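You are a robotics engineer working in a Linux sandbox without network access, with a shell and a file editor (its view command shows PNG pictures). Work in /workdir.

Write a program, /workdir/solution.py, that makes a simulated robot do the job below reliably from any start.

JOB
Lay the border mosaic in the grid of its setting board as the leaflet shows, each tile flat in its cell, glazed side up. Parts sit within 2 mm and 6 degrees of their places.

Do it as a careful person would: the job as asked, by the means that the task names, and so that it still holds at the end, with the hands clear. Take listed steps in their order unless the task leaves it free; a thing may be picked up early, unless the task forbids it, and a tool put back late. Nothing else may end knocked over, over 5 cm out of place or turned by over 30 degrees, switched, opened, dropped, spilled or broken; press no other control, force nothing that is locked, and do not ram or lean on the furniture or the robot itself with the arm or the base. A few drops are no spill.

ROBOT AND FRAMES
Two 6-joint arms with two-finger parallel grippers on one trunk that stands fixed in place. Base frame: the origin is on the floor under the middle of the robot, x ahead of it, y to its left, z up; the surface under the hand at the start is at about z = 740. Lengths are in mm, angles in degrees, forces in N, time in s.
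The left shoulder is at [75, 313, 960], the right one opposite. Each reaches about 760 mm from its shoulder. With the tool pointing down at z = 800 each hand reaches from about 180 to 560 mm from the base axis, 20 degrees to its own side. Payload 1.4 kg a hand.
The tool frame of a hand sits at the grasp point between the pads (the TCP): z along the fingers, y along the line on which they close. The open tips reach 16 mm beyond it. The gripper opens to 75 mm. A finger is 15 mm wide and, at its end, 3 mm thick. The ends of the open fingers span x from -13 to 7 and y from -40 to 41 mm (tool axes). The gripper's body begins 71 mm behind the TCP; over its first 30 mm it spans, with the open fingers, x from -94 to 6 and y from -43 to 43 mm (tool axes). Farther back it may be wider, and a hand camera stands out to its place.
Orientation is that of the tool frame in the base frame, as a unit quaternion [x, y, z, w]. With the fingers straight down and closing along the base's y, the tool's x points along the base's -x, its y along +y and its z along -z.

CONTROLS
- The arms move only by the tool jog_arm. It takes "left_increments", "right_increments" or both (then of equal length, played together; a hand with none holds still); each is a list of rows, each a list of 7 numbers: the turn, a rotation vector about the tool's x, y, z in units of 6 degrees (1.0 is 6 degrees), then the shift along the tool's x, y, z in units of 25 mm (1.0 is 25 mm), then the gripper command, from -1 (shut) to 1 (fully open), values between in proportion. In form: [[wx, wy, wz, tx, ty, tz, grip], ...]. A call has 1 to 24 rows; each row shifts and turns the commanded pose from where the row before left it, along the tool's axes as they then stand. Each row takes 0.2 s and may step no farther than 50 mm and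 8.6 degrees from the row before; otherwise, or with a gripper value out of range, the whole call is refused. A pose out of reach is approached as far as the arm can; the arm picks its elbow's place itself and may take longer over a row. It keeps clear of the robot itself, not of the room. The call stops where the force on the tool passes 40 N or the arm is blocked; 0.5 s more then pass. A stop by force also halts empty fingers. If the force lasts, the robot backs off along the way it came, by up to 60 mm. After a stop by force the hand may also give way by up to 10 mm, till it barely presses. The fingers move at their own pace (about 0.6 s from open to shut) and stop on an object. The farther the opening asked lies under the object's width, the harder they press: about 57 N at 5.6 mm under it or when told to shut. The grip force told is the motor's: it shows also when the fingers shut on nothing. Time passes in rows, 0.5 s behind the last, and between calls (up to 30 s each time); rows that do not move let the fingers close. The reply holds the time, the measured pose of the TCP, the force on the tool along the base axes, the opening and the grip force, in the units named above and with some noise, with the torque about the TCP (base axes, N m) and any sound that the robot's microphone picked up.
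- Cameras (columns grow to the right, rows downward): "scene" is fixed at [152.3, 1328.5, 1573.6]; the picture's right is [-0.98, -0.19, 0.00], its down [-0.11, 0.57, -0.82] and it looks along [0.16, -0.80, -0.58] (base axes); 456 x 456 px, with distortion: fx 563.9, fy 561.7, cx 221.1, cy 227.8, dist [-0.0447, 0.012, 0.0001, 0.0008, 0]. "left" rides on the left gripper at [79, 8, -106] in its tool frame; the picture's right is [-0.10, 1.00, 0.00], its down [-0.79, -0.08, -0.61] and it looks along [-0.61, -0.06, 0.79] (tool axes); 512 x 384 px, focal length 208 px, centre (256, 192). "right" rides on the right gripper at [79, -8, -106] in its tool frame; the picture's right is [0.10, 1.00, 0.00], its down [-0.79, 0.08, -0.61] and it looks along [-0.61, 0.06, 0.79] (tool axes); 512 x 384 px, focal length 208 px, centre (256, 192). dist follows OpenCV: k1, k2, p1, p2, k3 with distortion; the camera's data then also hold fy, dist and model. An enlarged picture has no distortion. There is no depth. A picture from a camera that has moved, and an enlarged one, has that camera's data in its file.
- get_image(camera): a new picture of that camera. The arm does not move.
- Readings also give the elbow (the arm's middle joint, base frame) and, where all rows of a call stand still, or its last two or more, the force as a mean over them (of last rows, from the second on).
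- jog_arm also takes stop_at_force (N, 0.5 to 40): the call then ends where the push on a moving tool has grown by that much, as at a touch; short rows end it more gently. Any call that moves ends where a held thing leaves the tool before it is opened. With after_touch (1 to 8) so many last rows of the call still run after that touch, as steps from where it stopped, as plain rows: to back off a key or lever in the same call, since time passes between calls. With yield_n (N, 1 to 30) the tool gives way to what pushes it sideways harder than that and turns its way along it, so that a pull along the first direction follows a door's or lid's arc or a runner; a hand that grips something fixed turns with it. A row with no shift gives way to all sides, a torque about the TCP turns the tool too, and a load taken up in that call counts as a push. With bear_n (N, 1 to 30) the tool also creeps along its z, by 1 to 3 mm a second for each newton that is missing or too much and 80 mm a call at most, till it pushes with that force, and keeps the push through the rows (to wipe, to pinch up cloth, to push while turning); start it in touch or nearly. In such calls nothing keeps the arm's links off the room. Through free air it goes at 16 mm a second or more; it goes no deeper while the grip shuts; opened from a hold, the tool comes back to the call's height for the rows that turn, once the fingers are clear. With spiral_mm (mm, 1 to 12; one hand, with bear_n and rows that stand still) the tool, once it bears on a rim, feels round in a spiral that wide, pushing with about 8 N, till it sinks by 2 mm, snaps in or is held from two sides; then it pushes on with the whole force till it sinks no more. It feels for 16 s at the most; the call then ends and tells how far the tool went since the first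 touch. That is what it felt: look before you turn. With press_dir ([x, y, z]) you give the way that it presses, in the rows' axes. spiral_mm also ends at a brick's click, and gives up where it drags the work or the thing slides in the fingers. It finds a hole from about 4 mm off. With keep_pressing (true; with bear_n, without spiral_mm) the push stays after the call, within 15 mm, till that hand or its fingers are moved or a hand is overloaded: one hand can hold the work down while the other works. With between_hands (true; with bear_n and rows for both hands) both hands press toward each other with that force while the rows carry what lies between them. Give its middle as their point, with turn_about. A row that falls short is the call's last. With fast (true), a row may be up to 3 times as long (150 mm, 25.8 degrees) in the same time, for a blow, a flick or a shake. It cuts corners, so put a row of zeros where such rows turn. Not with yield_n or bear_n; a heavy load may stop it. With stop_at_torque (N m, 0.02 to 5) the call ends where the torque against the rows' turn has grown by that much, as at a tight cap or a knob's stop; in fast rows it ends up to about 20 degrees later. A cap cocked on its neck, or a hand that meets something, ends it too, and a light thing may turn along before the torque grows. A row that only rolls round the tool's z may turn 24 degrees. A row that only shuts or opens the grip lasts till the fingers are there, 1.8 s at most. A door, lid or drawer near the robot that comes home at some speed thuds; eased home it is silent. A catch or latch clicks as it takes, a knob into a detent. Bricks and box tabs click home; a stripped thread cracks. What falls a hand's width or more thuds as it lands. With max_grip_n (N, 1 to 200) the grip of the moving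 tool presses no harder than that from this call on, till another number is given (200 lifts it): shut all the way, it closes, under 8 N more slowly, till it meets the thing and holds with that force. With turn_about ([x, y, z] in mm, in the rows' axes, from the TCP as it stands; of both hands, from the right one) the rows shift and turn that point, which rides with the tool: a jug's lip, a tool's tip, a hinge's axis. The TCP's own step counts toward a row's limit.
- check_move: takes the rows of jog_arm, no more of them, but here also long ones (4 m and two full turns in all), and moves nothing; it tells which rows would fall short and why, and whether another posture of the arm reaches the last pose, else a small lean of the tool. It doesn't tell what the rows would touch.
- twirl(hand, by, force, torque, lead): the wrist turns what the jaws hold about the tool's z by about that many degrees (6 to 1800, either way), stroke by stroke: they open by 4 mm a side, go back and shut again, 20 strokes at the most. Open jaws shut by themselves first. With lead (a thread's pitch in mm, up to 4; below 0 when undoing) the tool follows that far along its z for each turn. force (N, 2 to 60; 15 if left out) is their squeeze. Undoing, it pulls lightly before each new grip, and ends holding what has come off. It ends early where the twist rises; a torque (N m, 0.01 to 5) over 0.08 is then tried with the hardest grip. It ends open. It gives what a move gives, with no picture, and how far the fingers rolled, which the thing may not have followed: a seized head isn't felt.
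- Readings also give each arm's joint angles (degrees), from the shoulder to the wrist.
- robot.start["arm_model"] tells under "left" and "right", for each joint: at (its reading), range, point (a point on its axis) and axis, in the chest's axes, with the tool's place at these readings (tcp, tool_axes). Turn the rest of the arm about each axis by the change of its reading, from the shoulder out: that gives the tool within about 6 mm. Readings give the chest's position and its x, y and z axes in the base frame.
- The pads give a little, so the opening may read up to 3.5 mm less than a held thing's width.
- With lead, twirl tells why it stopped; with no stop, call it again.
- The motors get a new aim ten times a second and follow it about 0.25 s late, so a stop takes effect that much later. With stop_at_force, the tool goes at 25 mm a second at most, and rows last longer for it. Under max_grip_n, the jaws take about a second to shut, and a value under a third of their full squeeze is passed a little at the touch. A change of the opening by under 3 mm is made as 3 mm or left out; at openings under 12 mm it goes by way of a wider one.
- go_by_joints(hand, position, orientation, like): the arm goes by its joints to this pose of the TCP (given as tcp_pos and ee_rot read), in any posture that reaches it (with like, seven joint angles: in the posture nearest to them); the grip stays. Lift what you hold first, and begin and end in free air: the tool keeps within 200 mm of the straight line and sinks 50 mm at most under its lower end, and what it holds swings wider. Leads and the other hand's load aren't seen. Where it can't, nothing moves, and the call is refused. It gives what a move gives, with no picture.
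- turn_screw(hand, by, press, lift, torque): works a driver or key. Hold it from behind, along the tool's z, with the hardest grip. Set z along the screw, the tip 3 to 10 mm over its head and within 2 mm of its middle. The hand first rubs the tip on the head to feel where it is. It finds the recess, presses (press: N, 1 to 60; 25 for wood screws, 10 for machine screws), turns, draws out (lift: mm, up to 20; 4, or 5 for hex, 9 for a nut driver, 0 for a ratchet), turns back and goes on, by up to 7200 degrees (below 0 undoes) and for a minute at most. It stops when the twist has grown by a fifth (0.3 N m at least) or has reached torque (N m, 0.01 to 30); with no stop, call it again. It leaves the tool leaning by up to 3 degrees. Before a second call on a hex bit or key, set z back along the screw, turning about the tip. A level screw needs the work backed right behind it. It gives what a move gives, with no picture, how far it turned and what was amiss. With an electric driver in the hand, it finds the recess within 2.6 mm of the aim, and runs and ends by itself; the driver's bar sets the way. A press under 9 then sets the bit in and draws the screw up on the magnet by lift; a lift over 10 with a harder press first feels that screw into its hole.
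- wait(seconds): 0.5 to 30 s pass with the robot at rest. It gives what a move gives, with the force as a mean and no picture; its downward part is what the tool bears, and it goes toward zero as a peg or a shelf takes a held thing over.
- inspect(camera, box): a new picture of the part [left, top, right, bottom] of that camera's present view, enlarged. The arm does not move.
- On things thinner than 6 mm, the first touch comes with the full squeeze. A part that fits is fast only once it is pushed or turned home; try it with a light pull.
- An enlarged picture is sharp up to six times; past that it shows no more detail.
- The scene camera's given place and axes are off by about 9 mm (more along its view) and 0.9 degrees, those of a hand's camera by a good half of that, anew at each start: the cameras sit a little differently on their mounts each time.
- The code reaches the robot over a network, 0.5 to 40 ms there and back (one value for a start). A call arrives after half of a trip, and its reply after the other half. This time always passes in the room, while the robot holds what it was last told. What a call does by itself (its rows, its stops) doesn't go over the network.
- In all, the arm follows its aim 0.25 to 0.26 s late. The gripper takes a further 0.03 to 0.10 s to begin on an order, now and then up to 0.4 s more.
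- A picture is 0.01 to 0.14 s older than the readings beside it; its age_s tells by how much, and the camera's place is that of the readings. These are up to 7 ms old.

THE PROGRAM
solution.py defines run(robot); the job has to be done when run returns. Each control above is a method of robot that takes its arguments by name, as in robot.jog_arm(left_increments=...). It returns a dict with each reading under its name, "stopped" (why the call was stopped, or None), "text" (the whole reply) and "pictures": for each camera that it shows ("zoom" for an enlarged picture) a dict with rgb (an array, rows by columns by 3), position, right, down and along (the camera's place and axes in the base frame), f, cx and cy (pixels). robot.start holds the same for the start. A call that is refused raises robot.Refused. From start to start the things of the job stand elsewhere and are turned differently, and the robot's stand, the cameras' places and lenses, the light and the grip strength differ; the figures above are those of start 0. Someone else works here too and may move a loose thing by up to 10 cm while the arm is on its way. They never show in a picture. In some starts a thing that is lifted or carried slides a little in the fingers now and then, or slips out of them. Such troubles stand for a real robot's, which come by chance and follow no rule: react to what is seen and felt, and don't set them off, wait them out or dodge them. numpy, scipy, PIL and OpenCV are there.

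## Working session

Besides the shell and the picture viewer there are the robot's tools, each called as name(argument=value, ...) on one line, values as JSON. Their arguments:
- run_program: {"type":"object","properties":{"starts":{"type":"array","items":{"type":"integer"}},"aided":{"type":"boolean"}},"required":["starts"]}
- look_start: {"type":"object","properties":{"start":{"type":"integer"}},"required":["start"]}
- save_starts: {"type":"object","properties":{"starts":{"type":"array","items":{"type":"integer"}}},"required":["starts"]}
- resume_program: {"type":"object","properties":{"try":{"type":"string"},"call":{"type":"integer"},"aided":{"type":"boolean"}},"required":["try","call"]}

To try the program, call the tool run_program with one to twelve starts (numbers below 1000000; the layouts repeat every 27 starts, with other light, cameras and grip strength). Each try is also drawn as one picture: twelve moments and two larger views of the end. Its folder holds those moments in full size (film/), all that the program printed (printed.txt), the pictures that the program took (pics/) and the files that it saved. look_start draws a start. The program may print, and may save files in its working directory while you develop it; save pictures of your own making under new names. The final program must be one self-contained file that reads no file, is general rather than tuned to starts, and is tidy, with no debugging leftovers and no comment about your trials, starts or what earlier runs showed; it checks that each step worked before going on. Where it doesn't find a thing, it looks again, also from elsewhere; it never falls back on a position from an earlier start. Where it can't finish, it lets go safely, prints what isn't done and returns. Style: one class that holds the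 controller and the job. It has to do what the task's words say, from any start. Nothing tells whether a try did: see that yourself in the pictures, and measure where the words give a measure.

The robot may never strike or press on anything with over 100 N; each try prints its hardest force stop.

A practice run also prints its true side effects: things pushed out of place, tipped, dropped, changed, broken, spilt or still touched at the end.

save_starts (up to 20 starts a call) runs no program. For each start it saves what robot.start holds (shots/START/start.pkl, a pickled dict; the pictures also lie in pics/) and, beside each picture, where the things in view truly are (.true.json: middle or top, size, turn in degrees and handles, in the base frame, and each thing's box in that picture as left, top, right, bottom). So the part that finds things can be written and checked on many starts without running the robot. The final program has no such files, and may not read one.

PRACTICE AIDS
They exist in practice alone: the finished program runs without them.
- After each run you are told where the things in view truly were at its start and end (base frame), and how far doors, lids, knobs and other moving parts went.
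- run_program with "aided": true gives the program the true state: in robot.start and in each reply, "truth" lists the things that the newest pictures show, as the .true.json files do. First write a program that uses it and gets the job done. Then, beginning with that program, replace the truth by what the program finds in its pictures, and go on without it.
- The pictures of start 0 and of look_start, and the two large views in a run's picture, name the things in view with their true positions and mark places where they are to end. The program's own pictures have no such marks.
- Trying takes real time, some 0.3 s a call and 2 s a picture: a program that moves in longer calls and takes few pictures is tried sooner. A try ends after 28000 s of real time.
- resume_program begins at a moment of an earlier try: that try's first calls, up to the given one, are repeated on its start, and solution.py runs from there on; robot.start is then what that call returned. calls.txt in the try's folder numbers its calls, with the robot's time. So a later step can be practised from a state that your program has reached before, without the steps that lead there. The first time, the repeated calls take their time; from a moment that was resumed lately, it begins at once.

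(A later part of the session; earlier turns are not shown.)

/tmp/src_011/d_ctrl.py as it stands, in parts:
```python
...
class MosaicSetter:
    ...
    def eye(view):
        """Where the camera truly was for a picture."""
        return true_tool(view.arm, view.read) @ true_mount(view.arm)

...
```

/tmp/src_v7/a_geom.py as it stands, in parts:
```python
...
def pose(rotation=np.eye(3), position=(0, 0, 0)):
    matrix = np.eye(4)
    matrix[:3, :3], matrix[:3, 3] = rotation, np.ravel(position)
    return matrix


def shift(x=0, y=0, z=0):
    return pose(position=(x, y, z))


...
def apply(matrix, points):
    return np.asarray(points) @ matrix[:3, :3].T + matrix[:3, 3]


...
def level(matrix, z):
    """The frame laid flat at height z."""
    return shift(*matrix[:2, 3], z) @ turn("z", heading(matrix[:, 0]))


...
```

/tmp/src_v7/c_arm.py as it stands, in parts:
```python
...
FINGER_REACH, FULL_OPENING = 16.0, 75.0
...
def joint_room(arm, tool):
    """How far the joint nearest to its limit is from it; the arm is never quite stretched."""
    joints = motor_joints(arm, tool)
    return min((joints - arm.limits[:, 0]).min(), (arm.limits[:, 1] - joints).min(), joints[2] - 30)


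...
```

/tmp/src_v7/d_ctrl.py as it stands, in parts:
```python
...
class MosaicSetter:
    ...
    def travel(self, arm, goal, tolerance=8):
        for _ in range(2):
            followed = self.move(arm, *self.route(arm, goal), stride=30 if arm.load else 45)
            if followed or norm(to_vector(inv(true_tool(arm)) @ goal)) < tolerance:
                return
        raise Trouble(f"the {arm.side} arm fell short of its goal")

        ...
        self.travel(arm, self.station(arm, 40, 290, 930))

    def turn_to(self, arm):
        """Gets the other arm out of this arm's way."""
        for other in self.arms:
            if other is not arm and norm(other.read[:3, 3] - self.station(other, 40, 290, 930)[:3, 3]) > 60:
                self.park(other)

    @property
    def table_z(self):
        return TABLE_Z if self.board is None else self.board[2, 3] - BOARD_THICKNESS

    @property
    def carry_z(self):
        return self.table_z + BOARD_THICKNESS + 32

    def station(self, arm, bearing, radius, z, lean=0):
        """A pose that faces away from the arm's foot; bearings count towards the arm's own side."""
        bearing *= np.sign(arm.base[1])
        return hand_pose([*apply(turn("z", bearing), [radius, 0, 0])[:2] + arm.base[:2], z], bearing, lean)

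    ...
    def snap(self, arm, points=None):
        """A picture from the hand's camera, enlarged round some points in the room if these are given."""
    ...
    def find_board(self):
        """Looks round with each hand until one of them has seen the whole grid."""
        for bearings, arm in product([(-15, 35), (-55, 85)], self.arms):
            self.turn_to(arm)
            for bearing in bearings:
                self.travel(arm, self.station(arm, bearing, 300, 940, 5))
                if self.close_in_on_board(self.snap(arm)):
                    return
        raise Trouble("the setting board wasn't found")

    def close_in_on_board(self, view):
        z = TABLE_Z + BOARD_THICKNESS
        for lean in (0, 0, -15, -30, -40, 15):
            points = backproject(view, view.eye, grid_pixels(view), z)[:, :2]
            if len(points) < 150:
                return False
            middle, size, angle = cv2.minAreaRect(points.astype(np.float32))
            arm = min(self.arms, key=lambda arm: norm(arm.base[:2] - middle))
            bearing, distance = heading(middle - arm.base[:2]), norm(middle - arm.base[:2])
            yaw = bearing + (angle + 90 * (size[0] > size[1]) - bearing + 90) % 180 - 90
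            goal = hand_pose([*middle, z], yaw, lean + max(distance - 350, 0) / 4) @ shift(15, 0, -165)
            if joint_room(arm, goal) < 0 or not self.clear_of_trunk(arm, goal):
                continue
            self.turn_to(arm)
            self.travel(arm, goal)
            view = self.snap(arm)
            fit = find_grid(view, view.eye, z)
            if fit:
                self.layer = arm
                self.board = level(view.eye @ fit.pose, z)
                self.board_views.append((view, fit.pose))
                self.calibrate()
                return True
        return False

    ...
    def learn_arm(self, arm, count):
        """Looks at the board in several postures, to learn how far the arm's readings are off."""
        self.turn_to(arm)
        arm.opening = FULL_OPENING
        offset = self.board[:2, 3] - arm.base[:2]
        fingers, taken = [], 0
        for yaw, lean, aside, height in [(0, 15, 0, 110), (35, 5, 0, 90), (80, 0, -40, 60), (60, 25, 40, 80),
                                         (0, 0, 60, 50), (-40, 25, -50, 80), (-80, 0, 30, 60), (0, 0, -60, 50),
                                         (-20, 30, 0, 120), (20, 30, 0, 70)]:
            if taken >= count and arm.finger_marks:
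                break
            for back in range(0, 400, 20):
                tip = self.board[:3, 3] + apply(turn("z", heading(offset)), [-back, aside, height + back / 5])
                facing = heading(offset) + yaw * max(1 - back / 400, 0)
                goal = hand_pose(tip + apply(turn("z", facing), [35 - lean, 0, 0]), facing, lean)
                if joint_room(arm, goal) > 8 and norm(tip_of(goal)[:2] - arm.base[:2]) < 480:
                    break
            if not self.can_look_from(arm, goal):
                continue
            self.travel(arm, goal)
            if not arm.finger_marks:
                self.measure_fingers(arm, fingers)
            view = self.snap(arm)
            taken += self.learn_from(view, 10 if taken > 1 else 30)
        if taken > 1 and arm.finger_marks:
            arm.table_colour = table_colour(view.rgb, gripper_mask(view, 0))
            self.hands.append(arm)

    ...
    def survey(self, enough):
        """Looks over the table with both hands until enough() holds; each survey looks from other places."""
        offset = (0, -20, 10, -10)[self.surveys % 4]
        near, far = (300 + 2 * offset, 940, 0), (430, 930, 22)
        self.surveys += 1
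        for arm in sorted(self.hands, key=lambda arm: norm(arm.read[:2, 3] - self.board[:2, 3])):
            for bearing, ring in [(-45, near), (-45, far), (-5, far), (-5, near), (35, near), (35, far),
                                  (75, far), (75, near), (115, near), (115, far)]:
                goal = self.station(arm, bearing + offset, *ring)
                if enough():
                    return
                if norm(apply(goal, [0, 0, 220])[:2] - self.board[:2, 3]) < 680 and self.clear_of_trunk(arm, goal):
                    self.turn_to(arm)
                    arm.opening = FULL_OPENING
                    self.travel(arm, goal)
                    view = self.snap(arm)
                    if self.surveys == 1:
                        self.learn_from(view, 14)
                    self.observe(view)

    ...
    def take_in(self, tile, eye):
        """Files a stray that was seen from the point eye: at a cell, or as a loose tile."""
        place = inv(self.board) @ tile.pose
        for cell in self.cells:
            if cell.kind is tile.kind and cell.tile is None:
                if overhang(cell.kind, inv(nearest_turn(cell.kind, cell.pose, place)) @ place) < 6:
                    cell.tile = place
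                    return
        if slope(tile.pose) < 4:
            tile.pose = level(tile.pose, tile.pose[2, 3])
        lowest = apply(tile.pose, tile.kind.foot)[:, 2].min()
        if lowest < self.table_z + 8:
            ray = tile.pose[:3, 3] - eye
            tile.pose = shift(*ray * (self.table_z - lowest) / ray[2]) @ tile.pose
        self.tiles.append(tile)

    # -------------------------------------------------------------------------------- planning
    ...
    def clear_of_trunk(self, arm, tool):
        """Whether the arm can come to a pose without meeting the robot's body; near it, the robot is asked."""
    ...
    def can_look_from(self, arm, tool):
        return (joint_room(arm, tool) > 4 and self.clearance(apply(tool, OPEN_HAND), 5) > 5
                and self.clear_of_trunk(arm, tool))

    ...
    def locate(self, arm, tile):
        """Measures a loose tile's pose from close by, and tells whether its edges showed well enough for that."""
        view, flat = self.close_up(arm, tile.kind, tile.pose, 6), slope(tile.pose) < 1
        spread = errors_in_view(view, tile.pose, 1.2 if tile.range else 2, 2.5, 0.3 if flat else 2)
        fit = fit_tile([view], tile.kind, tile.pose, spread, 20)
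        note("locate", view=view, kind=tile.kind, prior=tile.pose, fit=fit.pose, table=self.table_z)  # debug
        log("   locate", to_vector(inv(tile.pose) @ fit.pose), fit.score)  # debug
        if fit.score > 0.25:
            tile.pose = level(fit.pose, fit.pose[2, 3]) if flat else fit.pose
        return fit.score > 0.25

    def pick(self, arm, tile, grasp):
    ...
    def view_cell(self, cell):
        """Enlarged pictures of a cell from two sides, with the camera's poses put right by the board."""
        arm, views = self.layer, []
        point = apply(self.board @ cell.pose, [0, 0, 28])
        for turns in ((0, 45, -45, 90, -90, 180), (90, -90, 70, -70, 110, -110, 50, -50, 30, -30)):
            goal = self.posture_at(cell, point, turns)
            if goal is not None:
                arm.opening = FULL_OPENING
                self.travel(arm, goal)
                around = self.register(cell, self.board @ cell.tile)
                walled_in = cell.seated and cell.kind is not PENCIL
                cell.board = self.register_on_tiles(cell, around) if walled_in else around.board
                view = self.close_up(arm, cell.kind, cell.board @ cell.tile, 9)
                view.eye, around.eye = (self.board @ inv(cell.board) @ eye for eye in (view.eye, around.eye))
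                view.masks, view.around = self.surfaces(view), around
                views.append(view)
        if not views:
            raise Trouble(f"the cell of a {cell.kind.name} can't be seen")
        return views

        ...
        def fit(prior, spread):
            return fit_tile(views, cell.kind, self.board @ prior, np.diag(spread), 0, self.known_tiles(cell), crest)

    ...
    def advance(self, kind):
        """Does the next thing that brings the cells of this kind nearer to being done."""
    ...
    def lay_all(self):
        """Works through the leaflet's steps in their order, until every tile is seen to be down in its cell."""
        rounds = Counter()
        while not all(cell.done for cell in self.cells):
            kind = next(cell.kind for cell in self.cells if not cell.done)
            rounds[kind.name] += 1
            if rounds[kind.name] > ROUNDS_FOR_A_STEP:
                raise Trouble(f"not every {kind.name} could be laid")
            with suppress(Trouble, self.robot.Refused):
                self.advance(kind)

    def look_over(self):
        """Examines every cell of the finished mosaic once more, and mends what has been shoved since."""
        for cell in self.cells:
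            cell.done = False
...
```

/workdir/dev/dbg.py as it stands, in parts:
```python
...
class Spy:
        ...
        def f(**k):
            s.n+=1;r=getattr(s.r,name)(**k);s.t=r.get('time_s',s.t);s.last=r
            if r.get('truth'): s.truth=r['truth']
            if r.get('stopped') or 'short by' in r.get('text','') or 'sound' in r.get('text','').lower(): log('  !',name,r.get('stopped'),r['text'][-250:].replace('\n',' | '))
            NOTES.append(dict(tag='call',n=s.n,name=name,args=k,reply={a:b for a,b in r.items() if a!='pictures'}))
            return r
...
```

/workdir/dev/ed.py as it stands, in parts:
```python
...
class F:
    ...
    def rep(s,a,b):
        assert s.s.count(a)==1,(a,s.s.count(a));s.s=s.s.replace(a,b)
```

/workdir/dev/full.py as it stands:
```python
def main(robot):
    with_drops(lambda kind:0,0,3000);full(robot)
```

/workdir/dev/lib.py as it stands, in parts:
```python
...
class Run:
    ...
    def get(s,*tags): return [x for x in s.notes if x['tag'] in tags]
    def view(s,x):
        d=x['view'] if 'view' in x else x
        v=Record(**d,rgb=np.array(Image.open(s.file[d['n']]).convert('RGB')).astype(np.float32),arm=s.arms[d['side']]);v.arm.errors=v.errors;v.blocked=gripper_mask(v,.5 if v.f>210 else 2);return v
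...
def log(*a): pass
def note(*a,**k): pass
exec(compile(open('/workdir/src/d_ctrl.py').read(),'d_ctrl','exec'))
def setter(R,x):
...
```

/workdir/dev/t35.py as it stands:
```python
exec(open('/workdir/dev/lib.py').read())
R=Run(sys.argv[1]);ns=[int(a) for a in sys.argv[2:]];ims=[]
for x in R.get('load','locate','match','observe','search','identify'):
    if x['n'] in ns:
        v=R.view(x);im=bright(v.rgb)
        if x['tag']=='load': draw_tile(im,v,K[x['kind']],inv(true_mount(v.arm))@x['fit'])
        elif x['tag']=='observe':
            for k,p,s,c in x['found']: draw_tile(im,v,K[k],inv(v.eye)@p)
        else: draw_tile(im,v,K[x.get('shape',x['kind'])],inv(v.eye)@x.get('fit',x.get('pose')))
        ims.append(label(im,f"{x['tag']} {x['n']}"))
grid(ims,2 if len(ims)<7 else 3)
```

```bash
cd /workdir; awk '($1>=838 && $1<=945)||($1>=1363 && $1<=1380)' runs/026_start39/log.txt | grep -v "hypo\|check_move" | cut -c1-170; grep AGAIN runs/026_*/log.txt | cut -c1-150 | awk '{print}' | cut -d: -f2- | cut -c13-
```

```text
 838  926.5 TILE wide bar [544.33 465.99 739.08   0.  ] (3.5, 10, 64)
 842  930.0    match [-3.  3.] 0.99 0.99
 843  930.0    locate [-2.75  0.76  3.62 -0.12  0.27 -0.22] 0.46
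 849  935.6    gripped 63.10 of 64.00 [-0.63  0.08 -1.09  0.07 -0.21 -0.03]
 852  940.7    load [-1.16  0.56  1.07] [-0.12 -3.96  0.01] 0.51 
 853  940.7    ribs 236 0.97 1 [ 0.69 -0.37  0.13 -0.06 -0.11  0.06]
 856  943.4       line up 2 [-0.14  1.31 15.4  -0.1  -0.21 -0.02] 1.31 0.70
 862  948.1       line up 5 [ 0.52  0.07  5.9   0.3  -0.13  0.09] 0.58 -0.40
 864  949.1    ribs 229 0.97 1 [ 0.28 -0.69 -0.27 -0.13 -0.1   0.06]
 870  953.7       line up 5 [-0.33  0.8   5.54  0.13 -0.05  0.08] 0.82 -0.16
 872  954.7    ribs 230 0.97 1 [ 0.21 -1.01 -0.61 -0.21 -0.15  0.04]
 878  959.2       line up 5 [ 0.65  0.37  5.75  0.14  0.08 -0.07] 0.69 -0.36
 880  960.2    ribs 233 0.96 1 [-0.63 -1.14 -0.73 -0.3  -0.1   0.16]
 881  960.2    load [ 1.76 -0.48 -1.66] [ 0.11 -0.68  0.06] 0.54 
 887  965.0       line up 5 [-1.39 -0.02  5.18  0.03  0.07 -0.08] 1.44 0.15
 889  966.0    ribs 208 0.90 1 [ 0.82 -1.3  -0.91 -0.29 -0.23  0.02]
 895  970.5       line up 5 [-1.34 -0.48  5.45  0.02  0.34  0.06] 1.37 -0.06
 897  971.6    ribs 231 0.96 1 [ 2.51 -1.7  -0.54 -0.22 -0.29 -0.19]
 903  976.1       line up 5 [-0.5  -0.59  5.38 -0.03  0.23 -0.06] 0.60 -0.02
 905  977.1    ribs 217 0.91 1 [ 3.02 -1.56 -0.62 -0.16 -0.42 -0.23]
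 906  977.1    load [-0.03  0.01 -1.73] [-0.08 -2.05  0.03] 0.59 
 912  981.9       line up 5 [-0.9  -0.96  6.81 -0.27  0.47 -0.08] 0.98 -1.26
 914  982.9    ribs 205 0.88 1 [ 3.17 -1.92 -1.16 -0.18 -0.41 -0.18]
 920  987.5       line up 5 [-1.1  -0.06  5.76  0.15  0.22  0.04] 1.12 -0.33
 922  988.6    ribs 203 0.87 1 [ 3.85 -1.87 -1.26 -0.18 -0.45 -0.26]
 928  993.1       line up 5 [-1.02 -0.7   5.68 -0.09  0.49  0.04] 1.04 -0.22
 930  994.1    ribs 204 0.83 1 [ 4.3  -2.04 -0.99 -0.2  -0.53 -0.3 ]
 931  994.1    load [-2.14  0.49  0.65] [-0.03 -6.97 -0.03] 0.57 SLID
 934  996.6    load [-4.26 -0.21  5.03] [-0.17 -4.6  -0.05] 0.67 SLID
 934  996.6 TROUBLE Trouble the wide bar sits askew in the fingers
 934  996.6 -- advance wide bar
 937 1004.4    touch [539.92 467.16 747.92] [3.9, 0.6, 5.6]
 938 1006.5    touch [540.11 468.   747.73] [-0.5, 0.7, 5.7]
 943 1011.1 TILE wide bar [544.57 468.14 739.08 175.56] (3.5, 10, 64)
1363 1496.0 TILE pencil [589.44  92.45 739.08 108.29] (6.5, 20, 12)
1367 1501.8    match [-3.  9.] 0.37 0.25
1367 1501.8 TROUBLE Trouble the pencil isn't where it was
1367 1501.8 -- advance pencil
1370 1506.5 SEARCH pencil [589.44  92.45 739.08] pencil [589.44  90.95 739.08 108.29] 0.95
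1373 1513.6 SEARCH pencil [664.44 167.45 739.08] pencil [590.94  95.45 739.08 108.29] 0.84
1376 1519.2 SEARCH pencil [514.44  17.45 739.08] pencil [587.47  89.96 739.08 106.12] 0.91
1379 1526.1 FOUND pencil [591.98  90.11 737.6 ] 107.49 2.20 1.37
1379 1526.1    truth ('pencil tile', [576.0, 85.0, 747.0], -73.0, 0, [740.0, 754.0])
1379 1526.1 -- advance pencil
1379 1526.1 TILE pencil [590.93  90.3  739.08 107.49] (6.5, 20, 12)
AGAIN narrow bar [ 0.04  0.31 -0.44  0.33 -0.05 -0.26] [-0.63 -0.61 -0.25 -0.26] 0.46
AGAIN wide bar [ 0.12 -0.19 -0.1  -0.33 -0.04  0.02] [ 0.08  0.09 -0.28 -0.3 ] 0.55
AGAIN narrow bar [ 0.83 -0.39 -1.28 -0.29 -0.13 -0.14] [-1.13 -1.1  -1.42 -1.45] 0.44
AGAIN lozenge [-0.05 -0.25 -0.95  0.04  0.45  0.54] [-1.12 -0.92 -0.77 -0.97] 0.55
AGAIN lozenge [ 0.39  0.17 -1.08 -0.31  0.38  0.09] [-1.23 -1.24 -0.93 -0.91] 0.55
AGAIN white corner [ 0.06  0.22 -0.61  0.15  0.19  0.18] [-0.56 -0.57 -0.68 -0.6 ] 0.61
AGAIN white corner [-0.24 -0.29 -1.12  0.09  0.06  0.43] [-1.09 -1.11 -1.15 -1.1 ] 0.56
AGAIN white corner [-0.36 -0.38 -1.29 -0.24 -0.16  0.42] [-1.37 -1.3  -1.21 -1.33] 0.60
AGAIN white corner [-0.56 -0.35 -0.79 -0.13  0.23 -0.31] [-0.83 -0.68 -0.81 -0.88] 0.53
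AGAIN yellow corner [-0.59  0.39 -1.22  0.37  0.42  0.1 ] [-1.34 -1.43 -1.23 -0.98] 0.58
AGAIN yellow corner [ 0.48  0.06  0.02 -0.78  0.27  0.02] [ 0.25  0.2  -0.22 -0.06] 0.60
AGAIN yellow corner [ 0.25  0.69 -1.09  3.23 -1.5  -0.69] [-2.07 -1.77 -0.05 -0.91] 0.60
AGAIN yellow corner [-0.14  0.3  -0.97  0.39  0.83  0.25] [-1.1  -1.27 -1.06 -0.58] 0.60
AGAIN wide bar [-0.02 -0.37 -0.95  0.07  0.72 -0.1 ] [-0.84 -1.14 -1.06 -0.76] 0.49
AGAIN wide bar [-0.4   0.04 -1.01 -0.31 -2.02 -0.2 ] [-1.26 -0.42 -0.76 -1.6 ] 0.67
AGAIN narrow bar [-0.55 -0.24 -0.94 -0.39 -0.02 -0.26] [-0.73 -0.72 -1.15 -1.16] 0.54
AGAIN narrow bar [ 0.96  0.38 -1.35  0.16 -4.92  0.04] [-2.13 -0.75 -0.57 -1.95] 0.63
AGAIN narrow bar [-0.08 -0.22 -1.07 -0.65  5.65  0.31] [ 0.07 -1.5  -2.22 -0.64] 0.62
AGAIN narrow bar [-1.24 -0.44 -0.7  -0.21  5.46  0.2 ] [ 0.17 -1.35 -1.57 -0.05] 0.59
AGAIN pencil [ 0.5  -0.96  0.6   0.41 -0.19 -0.05] [0.33 0.79 0.88 0.41] 0.73
AGAIN pencil [-0.23 -0.22  0.88  0.3  -0.52 -0.04] [0.22 1.47 1.54 0.29] 0.55
AGAIN pencil [-0.02  0.42 -0.18 -0.54 -0.3   0.28] [-0.48  0.24  0.13 -0.59] 0.76
AGAIN pencil [-0.29 -0.11 -0.63 -1.21  0.01 -0.13] [-0.5  -0.51 -0.77 -0.75] 0.56
AGAIN narrow bar [ 0.39  0.17 -0.68  0.34 -0.09 -0.03] [-0.88 -0.85 -0.48 -0.5 ] 0.53
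AGAIN narrow bar [ 0.29 -0.34 -1.1   0.33  0.29 -0.14] [-1.24 -1.33 -0.95 -0.87] 0.52
AGAIN wide bar [ 0.13  0.51 -1.37  0.16  0.89  0.22] [-1.27 -1.64 -1.46 -1.09] 0.55
AGAIN narrow bar [-0.2   0.47 -1.13  0.01  0.78 -0.03] [-1.03 -1.25 -1.24 -1.02] 0.53
AGAIN narrow bar [ 0.29  0.32 -0.99  0.09  0.25 -0.15] [-1.01 -1.08 -0.98 -0.91] 0.58
AGAIN narrow bar [ 0.25 -0.05 -0.97  0.23  0.06 -0.06] [-1.09 -1.1  -0.85 -0.83] 0.54
AGAIN narrow bar [ 0.31  0.19 -0.69  0.31  0.06 -0.05] [-0.85 -0.87 -0.53 -0.51] 0.53
AGAIN lozenge [-0.39 -0.06 -0.81  0.22 -0.17  0.16] [-0.74 -0.69 -0.87 -0.93] 0.55
AGAIN lozenge [-0.18  0.21 -1.08 -0.26 -0.29 -0.46] [-0.96 -1.22 -1.19 -0.94] 0.60
AGAIN white corner [-0.64  0.08 -1.57 -0.12 -0.05 -0.06] [-1.61 -1.56 -1.53 -1.6 ] 0.59
AGAIN white corner [-0.35 -0.35 -0.98 -0.23  0.6  -0.3 ] [-1.06 -0.71 -1.06 -1.18] 0.61
AGAIN white corner [-0.41 -0.29 -1.59  0.01 -0.4  -0.25] [-1.59 -1.74 -1.51 -1.51] 0.62
AGAIN white corner [-0.52  0.08 -0.96 -0.31  0.24 -0.23] [-1.06 -0.8  -0.94 -1.11] 0.64
AGAIN yellow corner [-1.08  0.33 -1.03  0.19  0.3   0.14] [-1.09 -1.15 -1.05 -0.88] 0.57
AGAIN yellow corner [-0.79  0.38 -1.53 -0.    0.09 -0.16] [-1.53 -1.54 -1.55 -1.49] 0.63
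AGAIN yellow corner [-0.3   0.22 -1.02 -0.14  0.76  0.28] [-0.98 -1.14 -1.21 -0.76] 0.59
AGAIN yellow corner [-0.16  0.03 -1.32 -0.54  0.12  0.11] [-1.15 -1.18 -1.47 -1.4 ] 0.59
AGAIN wide bar [-0.5  -0.37 -0.93 -0.29  0.29 -0.13] [-0.71 -0.83 -1.15 -1.03] 0.59
AGAIN wide bar [ 0.09  0.45 -1.17 -0.14  0.88  0.25] [-0.91 -1.28 -1.43 -1.06] 0.59
AGAIN narrow bar [ 0.12 -0.35 -1.25 -0.05  0.39 -0.09] [-1.16 -1.27 -1.33 -1.22] 0.57
AGAIN narrow bar [-0.31  0.48 -1.15  0.17  0.75 -0.09] [-1.14 -1.35 -1.16 -0.95] 0.48
AGAIN narrow bar [ 0.13  0.2  -1.17  0.1   0.56  0.1 ] [-1.15 -1.31 -1.19 -1.03] 0.58
AGAIN narrow bar [ 0.09 -0.23 -1.3  -0.05  0.02  0.16] [-1.27 -1.27 -1.33 -1.33] 0.50
AGAIN pencil [-0.13 -0.81 -0.08  0.31 -1.17 -0.53] [-1.52  1.3   1.37 -1.46] 0.69
AGAIN pencil [-0.6  -0.36 -0.11  0.6  -0.02 -0.03] [-0.19 -0.15 -0.03 -0.07] 0.60
AGAIN pencil [ 0.28 -1.24  1.04  0.71  0.21  0.13] [1.22 0.71 0.86 1.37] 0.79
AGAIN pencil [ 0.37 -0.16 -0.77  1.37 -1.18  0.74] [-2.34  0.52  0.8  -2.05] 0.54
```

```bash
cd /workdir; cat > dev/t49.py <<'EOF'
exec(open('/workdir/dev/lib.py').read())
import re
def vec(s): return np.array([float(v) for v in s.split()])
rows=[]
for name in sys.argv[1:]:
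    R=Run(name);L=open(R.dir+'/log.txt').read().split('\n');loc={x['n']:x for x in R.get('locate')};cur=None;what=None
    for l in L:
        if ' TILE ' in l or ' FERRY ' in l: what=l[12:]
        if '   locate' in l: x=loc[int(l.split()[0])];cur=dict(n=x['n'],kind=x['kind'],dz=x['fit'][2,3]-x['table'],score=float(l.split()[-1]),xy=x['fit'][:2,3],side=x['view']['side'],what=what)
        if 'gripped' in l and ' of ' in l and cur:
            cur['w']=float(l.split(' of ')[1].split()[0]);cur['got']=float(l.split('gripped')[1].split()[0]);cur['res']=vec(re.findall(r'\[(.*?)\]',l)[0])[2];rows.append(cur);cur['run']=name
        if '   load' in l and cur and 'load' not in cur and 'w' in cur: cur['load']=vec(re.findall(r'\[(.*?)\]',l)[0])[2]
for k in K:
    for w in sorted({round(r['w']) for r in rows if r['kind']==k}):
        rs=[r for r in rows if r['kind']==k and round(r['w'])==w];ok=[r for r in rs if 'load' in r]
        dz=np.array([r['dz'] for r in rs]);ld=np.array([r['load'] for r in ok])
        print(k,w,len(rs),'dz mean %.1f sd %.1f'%(dz.mean(),dz.std()),'| load mean %.1f sd %.1f'%(ld.mean(),ld.std()) if len(ok) else '','| fails',[(round(r['dz'],1),round(r['res'],1),r['got']) for r in rs if not -2.2<r['got']-r['w']<.4])
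for name in sys.argv[1:]:
    print(name,' '.join('%s%d:%.1f'%(r['kind'][0],r['w'],r['dz'])+('r' if r['side']=='right' else '') for r in rows if r['run']==name))
EOF
OMP_NUM_THREADS=1 python dev/t49.py 022_start10 022_start0 023_start12 024_start4 024_start12 025_start11 025_start12 026_start39 026_start5; python dev/t35.py 026_start5 1645 1662 1843 2117
```

```text
lozenge 36 34 dz mean 1.0 sd 6.2 | load mean -0.9 sd 0.6 | fails []
lozenge on its side 11 2 dz mean -0.2 sd 2.6  | fails [(np.float64(-2.9), np.float64(-1.6), 0.0)]
lozenge upside down 36 1 dz mean -0.8 sd 0.0  | fails []
white corner 30 57 dz mean 0.9 sd 6.5 | load mean 0.1 sd 0.9 | fails [(np.float64(-1.1), np.float64(-1.1), 37.7), (np.float64(-1.5), np.float64(-1.3), 46.5)]
yellow corner 30 39 dz mean -0.4 sd 4.2 | load mean 0.5 sd 1.1 | fails []
wide bar 24 1 dz mean -0.4 sd 0.0 | load mean -1.6 sd 0.0 | fails []
wide bar 64 23 dz mean -0.3 sd 6.8 | load mean 0.2 sd 0.6 | fails []
wide bar on its side 11 1 dz mean 0.3 sd 0.0  | fails []
wide bar upside down 64 1 dz mean 24.1 sd 0.0  | fails []
narrow bar 16 16 dz mean 0.8 sd 2.7 | load mean -3.7 sd 3.0 | fails [(np.float64(4.4), np.float64(-1.2), 0.0), (np.float64(6.6), np.float64(1.1), 0.0), (np.float64(5.3), np.float64(-2.7), 0.0)]
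narrow bar 64 43 dz mean -0.8 sd 6.9 | load mean -0.2 sd 2.5 | fails []
narrow bar on its side 11 1 dz mean -0.5 sd 0.0  | fails []
pencil 12 46 dz mean 0.7 sd 3.5 | load mean -0.4 sd 1.2 | fails [(np.float64(2.1), np.float64(-4.6), 5.9)]
pencil on its side 14 2 dz mean -3.4 sd 1.9  | fails []
022_start10 l36:-2.9 l36:2.6 l36:0.1 w30:0.2 w30:1.1 w30:1.6 w30:-0.2 w30:0.4 w30:-1.8 y30:0.6 y30:-2.1 y30:-0.6 y30:0.1 y30:0.3 y30:-1.6 w64:-3.3 w64:-1.1 n64:-4.0 n16:-3.2 n64:-2.3 n64:-1.1 p12:1.2 p12:-1.0 p12:1.4 p12:-5.2 p12:1.5
022_start0 p12:0.7 p12:0.3 p14:-1.5 w64:0.3 w30:0.4 p12:-0.2 p14:-5.3 l36:1.9 l36:1.4 l36:-0.2 l36:-0.8 l11:2.4 l36:-1.2 l36:24.8 l36:0.4 l36:24.6 w30:0.7 w30:32.0 w30:1.2 w30:24.0 w30:1.7 w30:0.9
023_start12 l36:0.3r l36:-2.2 l36:-0.3 l36:-1.9 w30:-1.9 w30:-1.5 w30:-1.6r w30:-1.4 w30:26.8 w30:-0.5r w30:-2.2 y30:-2.2 y30:24.3 y30:-0.8 y30:-0.1 y30:-0.0 y30:-1.0 w64:-3.0 w64:30.7 w64:-2.1 w64:24.1 w11:0.3 w64:-0.5 w64:-1.5 n64:0.3 n64:30.2 n16:0.2 n11:-0.5r n64:-2.9 n64:29.9 n16:-0.5r n16:-0.4r n64:-3.6 n64:-3.2 n64:-0.8r n64:-4.0 p12:0.5 p12:0.9 p12:0.6 p12:-0.2 p12:-0.1 p12:0.3
024_start4 l36:-2.6 l36:1.5 l36:-2.7 w30:1.8 w30:-1.5 w30:-2.6 w30:-2.3r w30:-0.5 y30:-1.8 y30:-2.4 y30:-1.6 y30:-1.6r y30:-1.4 w64:-2.4 w64:-3.5 w64:-0.5r w64:-2.6 n16:0.5 n16:-3.0r n64:-5.2 n64:-0.8 n64:-2.8 n64:-2.7r n64:-1.9 p12:0.9 p12:0.3 p12:-1.6 p12:1.0
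024_start12 l11:-2.9r l36:-0.1r l36:-1.7 l36:0.6 l36:5.2 w30:-2.3 w30:1.3 w30:-1.1r w30:-1.5r w30:-1.0 w30:-1.0r w30:-1.7 y30:-1.8 y30:-1.0 y30:-0.1 y30:0.0 y30:-1.4 w64:-2.9 w64:-2.7 n64:-2.8r n64:-3.4 n64:-2.5r n64:-3.2 n64:-0.1 n64:-3.1 n64:-0.1 p12:0.9 p12:-0.3 p12:-1.3r p12:-0.4 p12:-0.5 p12:0.3
025_start11 l36:-1.5 l36:-0.9r l36:-1.4 w30:-2.6 w30:1.5 w30:-0.8 w30:1.8 w30:2.8 w30:-1.4 w30:0.3 y30:-1.4 y30:-2.6 y30:-0.7 y30:-2.3 w64:-3.5 w24:-0.4 n16:-1.4 n64:-3.0 n16:1.2 n64:-2.0 n64:-2.3r n64:-2.2 p12:0.5 p12:-0.5 p12:0.0 p12:2.0 p12:-1.2
025_start12 l36:-0.1r l36:-2.5 l36:-1.8 w30:-2.1 w30:-1.3 w30:-1.4r w30:-1.3 w30:-0.2r w30:-1.7 y30:-2.0 y30:-1.1 y30:-1.4 y30:3.3 w64:-2.9 w64:-2.4 n16:0.4 n64:-3.2 n64:-1.7r n64:-3.4 n64:-0.8r n64:-3.7 n64:0.1 n64:-2.4 p12:0.4 p12:0.6 p12:-0.4 p12:1.5r p12:0.7 p12:0.3 p12:22.8
026_start39 l36:-0.1r l36:-2.3 l36:0.3 l36:-2.8 w30:-2.4 w30:0.6 w30:-2.1r w30:-1.4 w30:-1.4r w30:-1.7 y30:-1.7 y30:-1.5 y30:-0.1 y30:-1.8 y30:-1.4 w64:-3.4 w64:3.6 w64:-2.9 n16:0.3 n64:-3.1 n16:-0.9r n64:-3.6 n64:-2.7r n64:-2.8 n64:-0.4 n64:-2.1 p12:0.2 p12:0.6 p12:1.5r p12:-0.4 p12:-0.1
026_start5 l36:-0.3 l36:0.3 l36:-1.6 w30:-1.5 w30:-0.8 w30:2.9 w30:-1.1 w30:2.2r w30:-0.5 y30:-2.7 y30:-0.9 y30:-1.7 y30:-0.9 w64:-2.5 w64:1.7 w64:-0.5 n16:-0.4 n64:-0.2 n16:4.4 n16:6.6 n64:-3.2 n16:5.3r n16:2.9r n64:-1.2 p12:1.1 p12:2.1 p12:0.7 p12:0.4 p12:1.4
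```

View /workdir/pics/z.png

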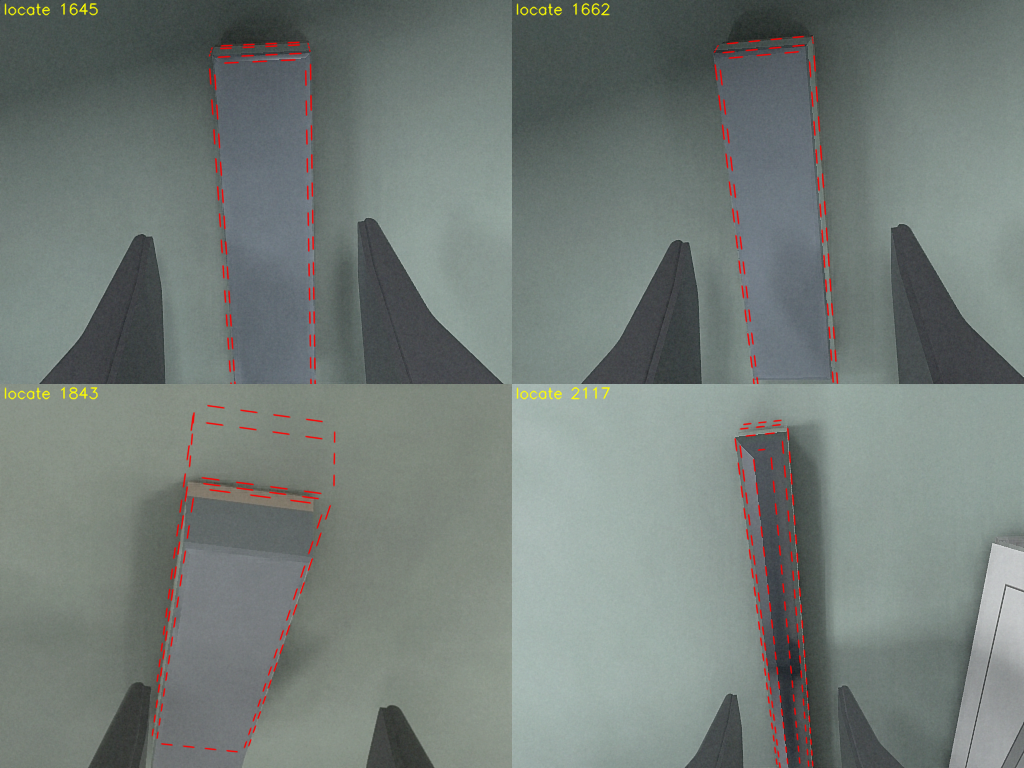

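```bash
cd /workdir; cat > /tmp/e5.py <<'EOF'
exec(open('dev/ed.py').read())
with F('src/d_ctrl.py') as f:
    f.rep('''        lowest = apply(tile.pose, tile.kind.foot)[:, 2].min()
        if lowest < self.table_z + 8:
            ray = tile.pose[:3, 3] - eye
            tile.pose = shift(*ray * (self.table_z - lowest) / ray[2]) @ tile.pose
        self.tiles.append(tile)
''','''        self.ground(tile, eye, 0, 0)
        self.tiles.append(tile)

    def ground(self, tile, eye, under, over):
        """Slides a tile that lies on the table along the ray from eye, till it is at most so far under or over it."""
        height = apply(tile.pose, tile.kind.foot)[:, 2].min() - self.table_z
        if height < 8:
            ray = tile.pose[:3, 3] - eye
            tile.pose = shift(*ray * (np.clip(height, -under, over) - height) / ray[2]) @ tile.pose
''')
    f.rep('''            tile.pose = level(fit.pose, fit.pose[2, 3]) if flat else fit.pose
''','''            tile.pose = level(fit.pose, fit.pose[2, 3]) if flat else fit.pose
            self.ground(tile, view.eye[:3, 3], 4, 1.5)
''')
    f.rep('''            self.turn_to(arm)
            for bearing in bearings:
                self.travel(arm, self.station(arm, bearing, 300, 940, 5))
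                if self.close_in_on_board(self.snap(arm)):
                    return
''','''            for bearing in bearings:
                if self.go_to(arm, self.station(arm, bearing, 300, 940, 5)) and self.close_in_on_board(self.snap(arm)):
                    return
''')
    f.rep('''            if joint_room(arm, goal) < 0 or not self.clear_of_trunk(arm, goal):
                continue
            self.turn_to(arm)
            self.travel(arm, goal)
''','''            if joint_room(arm, goal) < 0 or not self.clear_of_trunk(arm, goal) or not self.go_to(arm, goal):
                continue
''')
    f.rep('''        self.turn_to(arm)
        arm.opening = FULL_OPENING
        offset = self.board''','''        self.turn_to(arm)
        offset = self.board''')
    f.rep('''            if not self.can_look_from(arm, goal):
                continue
            self.travel(arm, goal)
''','''            if not self.can_look_from(arm, goal) or not self.go_to(arm, goal):
                continue
''')
    f.rep('''                if norm(apply(goal, [0, 0, 220])[:2] - self.board[:2, 3]) < 680 and self.clear_of_trunk(arm, goal):
                    self.turn_to(arm)
                    arm.opening = FULL_OPENING
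                    self.travel(arm, goal)
''','''                near_board = norm(apply(goal, [0, 0, 220])[:2] - self.board[:2, 3]) < 680
                if near_board and self.clear_of_trunk(arm, goal) and self.go_to(arm, goal):
''')
    f.rep('''                self.turn_to(arm)
                arm.opening = FULL_OPENING
                self.travel(arm, goal, 50)
                return True
''','''                return self.go_to(arm, goal, 50)
''')
    f.rep('''            if goal is not None:
                arm.opening = FULL_OPENING
                self.travel(arm, goal)
''','''            if goal is not None and self.go_to(arm, goal):
''')
    f.rep('''    @property
    def table_z(self):''','''    def go_to(self, arm, goal, tolerance=8):
        """Takes the open hand to a pose from which it is to look, and tells whether it got there."""
        try:
            self.turn_to(arm)
            arm.opening = FULL_OPENING
            self.travel(arm, goal, tolerance)
        except Trouble as trouble:
            print(f"Looking from elsewhere, as {trouble}.")
            return False
        return True

    @property
    def table_z(self):''')
    f.rep('''            with suppress(Trouble, self.robot.Refused):
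                self.advance(kind)
''','''            try:
                self.advance(kind)
            except (Trouble, self.robot.Refused) as trouble:
                print(f"Trying again, as {trouble}.")
''')
EOF
python /tmp/e5.py; sed -n '/def find_board/,/def measure_fingers/p' src/d_ctrl.py; ./build.sh dev/full.py; awk 'length>120 && !/# debug/' src/*.py
```

```text
    def find_board(self):
        """Looks round with each hand until one of them has seen the whole grid."""
        for bearings, arm in product([(-15, 35), (-55, 85)], self.arms):
            for bearing in bearings:
                if self.go_to(arm, self.station(arm, bearing, 300, 940, 5)) and self.close_in_on_board(self.snap(arm)):
                    return
        raise Trouble("the setting board wasn't found")

    def close_in_on_board(self, view):
        z = TABLE_Z + BOARD_THICKNESS
        for lean in (0, 0, -15, -30, -40, 15):
            points = backproject(view, view.eye, grid_pixels(view), z)[:, :2]
            if len(points) < 150:
                return False
            middle, size, angle = cv2.minAreaRect(points.astype(np.float32))
            arm = min(self.arms, key=lambda arm: norm(arm.base[:2] - middle))
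            bearing, distance = heading(middle - arm.base[:2]), norm(middle - arm.base[:2])
            yaw = bearing + (angle + 90 * (size[0] > size[1]) - bearing + 90) % 180 - 90
            goal = hand_pose([*middle, z], yaw, lean + max(distance - 350, 0) / 4) @ shift(15, 0, -165)
            if joint_room(arm, goal) < 0 or not self.clear_of_trunk(arm, goal) or not self.go_to(arm, goal):
                continue
            view = self.snap(arm)
            fit = find_grid(view, view.eye, z)
            if fit:
                self.layer = arm
                self.board = level(view.eye @ fit.pose, z)
                self.board_views.append((view, fit.pose))
                self.calibrate()
                return True
        return False

    def measure_fingers(self, arm, earlier):
```

run_program(starts=[28,29], aided=true)

```text
start 28: the program ran to its end; ended at 1764 s after 1575 calls; force stops 0; side effects: none; picture: runs/027_start28/film.png
truly, at the start (base frame, mm): wide bar tile middle [344.0, -124.0, 745.0], turned 112.0 degrees; lozenge tile middle [639.0, -314.0, 745.0], turned -95.0 degrees; narrow bar tile middle [527.0, 489.0, 745.0], turned -34.0 degrees; narrow bar tile middle [673.0, -88.0, 745.0], turned 177.0 degrees; corner tile middle [278.0, -188.0, 745.0], turned -6.0 degrees; corner tile middle [531.0, -260.0, 745.0], turned -54.0 degrees; corner tile middle [528.0, 390.0, 745.0], turned -111.0 degrees; corner tile middle [600.0, 654.0, 745.0], turned 102.0 degrees; pencil tile middle [445.0, -168.0, 747.0], turned -104.0 degrees; pencil tile middle [282.0, 180.0, 747.0], turned 76.0 degrees; wide bar tile middle [291.0, 370.0, 745.0], turned 166.0 degrees; lozenge tile middle [272.0, 534.0, 745.0], turned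 101.0 degrees; narrow bar tile middle [453.0, -344.0, 745.0], turned 148.0 degrees; narrow bar tile middle [623.0, -34.0, 745.0], turned -170.0 degrees; corner tile middle [374.0, 536.0, 745.0], turned 42.0 degrees; corner tile middle [626.0, 450.0, 745.0], turned -130.0 degrees
truly, at the end (base frame, mm): wide bar tile middle [408.0, 136.0, 767.0], turned 90.0 degrees; lozenge tile middle [409.0, 85.0, 767.0], turned 90.0 degrees; narrow bar tile middle [408.0, 38.0, 767.0], turned 91.0 degrees; corner tile middle [425.0, 105.0, 767.0], turned -90.0 degrees; corner tile middle [425.0, 66.0, 767.0], turned -90.0 degrees; pencil tile middle [449.0, 79.0, 769.0], turned -90.0 degrees; pencil tile middle [367.0, 221.0, 769.0], turned -90.0 degrees; narrow bar tile middle [408.0, 160.0, 767.0], turned -90.0 degrees; narrow bar tile middle [408.0, 18.0, 767.0], turned -90.0 degrees; corner tile middle [391.0, 66.0, 767.0], turned 90.0 degrees; corner tile middle [391.0, 104.0, 767.0], turned 90.0 degrees; pencil tile middle [367.0, 79.0, 769.0], turned -90.0 degrees; pencil tile middle [449.0, 220.0, 769.0], turned 90.0 degrees; mosaic setting board middle [408.0, 150.0, 753.0], turned -90.0 degrees
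Trying again, as the narrow bar isn't where it was.
Trying again, as the pencil isn't where it was.
The mosaic is laid: every tile was seen to be down in its cell.
{'TILE': 32, 'FERRY': 9, 'DRAG': 3, 'RELEASE': 20, 'SEAT': 5, 'TROUBLE': 2, 'slipped': 0, 'SEARCH': 3, 'DOUBT': 4}
calls 1575 sim 1763.6 real 2452 cpu 241

start 29: the program ran to its end; ended at 1903 s after 1821 calls; force stops 0; side effects: none; picture: runs/027_start29/film.png
truly, at the start (base frame, mm): wide bar tile middle [257.0, -218.0, 745.0], turned 130.0 degrees; lozenge tile middle [236.0, 46.0, 745.0], turned 141.0 degrees; narrow bar tile middle [218.0, 565.0, 745.0], turned 22.0 degrees; narrow bar tile middle [463.0, 36.0, 745.0], turned -178.0 degrees; corner tile middle [445.0, -37.0, 745.0], turned -113.0 degrees; corner tile middle [586.0, 49.0, 745.0], turned -80.0 degrees; corner tile middle [258.0, 459.0, 745.0], turned -86.0 degrees; corner tile middle [670.0, 552.0, 745.0], turned -148.0 degrees; pencil tile middle [535.0, 261.0, 747.0], turned -100.0 degrees; pencil tile middle [635.0, -106.0, 747.0], turned -122.0 degrees; wide bar tile middle [298.0, 562.0, 745.0], turned 119.0 degrees; lozenge tile middle [462.0, 572.0, 745.0], turned 72.0 degrees; narrow bar tile middle [309.0, -23.0, 745.0], turned -96.0 degrees; narrow bar tile middle [394.0, -159.0, 745.0], turned -131.0 degrees; corner tile middle [383.0, 635.0, 745.0], turned 153.0 degrees; corner tile middle [246.0, 300.0, 745.0], turned 103.0 degrees
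truly, at the end (base frame, mm): narrow bar tile middle [358.0, 228.0, 767.0], turned -90.0 degrees; narrow bar tile middle [358.0, 69.0, 767.0], turned -90.0 degrees; corner tile middle [375.0, 257.0, 767.0], turned -90.0 degrees; pencil tile middle [635.0, -106.0, 747.0], turned -122.0 degrees; wide bar tile middle [358.0, 327.0, 767.0], turned -90.0 degrees; lozenge tile middle [358.0, 276.0, 767.0], turned 91.0 degrees; corner tile middle [375.0, 295.0, 767.0], turned -90.0 degrees; corner tile middle [342.0, 257.0, 767.0], turned 90.0 degrees; corner tile middle [341.0, 295.0, 767.0], turned 90.0 degrees; pencil tile middle [337.0, 608.0, 746.0], turned -13.0 degrees; pencil tile middle [317.0, 271.0, 769.0], turned 90.0 degrees; mosaic setting board middle [358.0, 200.0, 753.0], turned -90.0 degrees
Trying again, as the white corner isn't where it was.
Trying again, as the yellow corner doesn't lie as it should.
Trying again, as a pencil slipped out of the fingers.
Not done, as not every pencil could be laid. Still to be laid: pencil, pencil, pencil.
{'TILE': 45, 'FERRY': 3, 'DRAG': 24, 'RELEASE': 17, 'SEAT': 5, 'TROUBLE': 3, 'slipped': 1, 'SEARCH': 25, 'DOUBT': 3}
calls 1821 sim 1902.7 real 2670 cpu 394
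```

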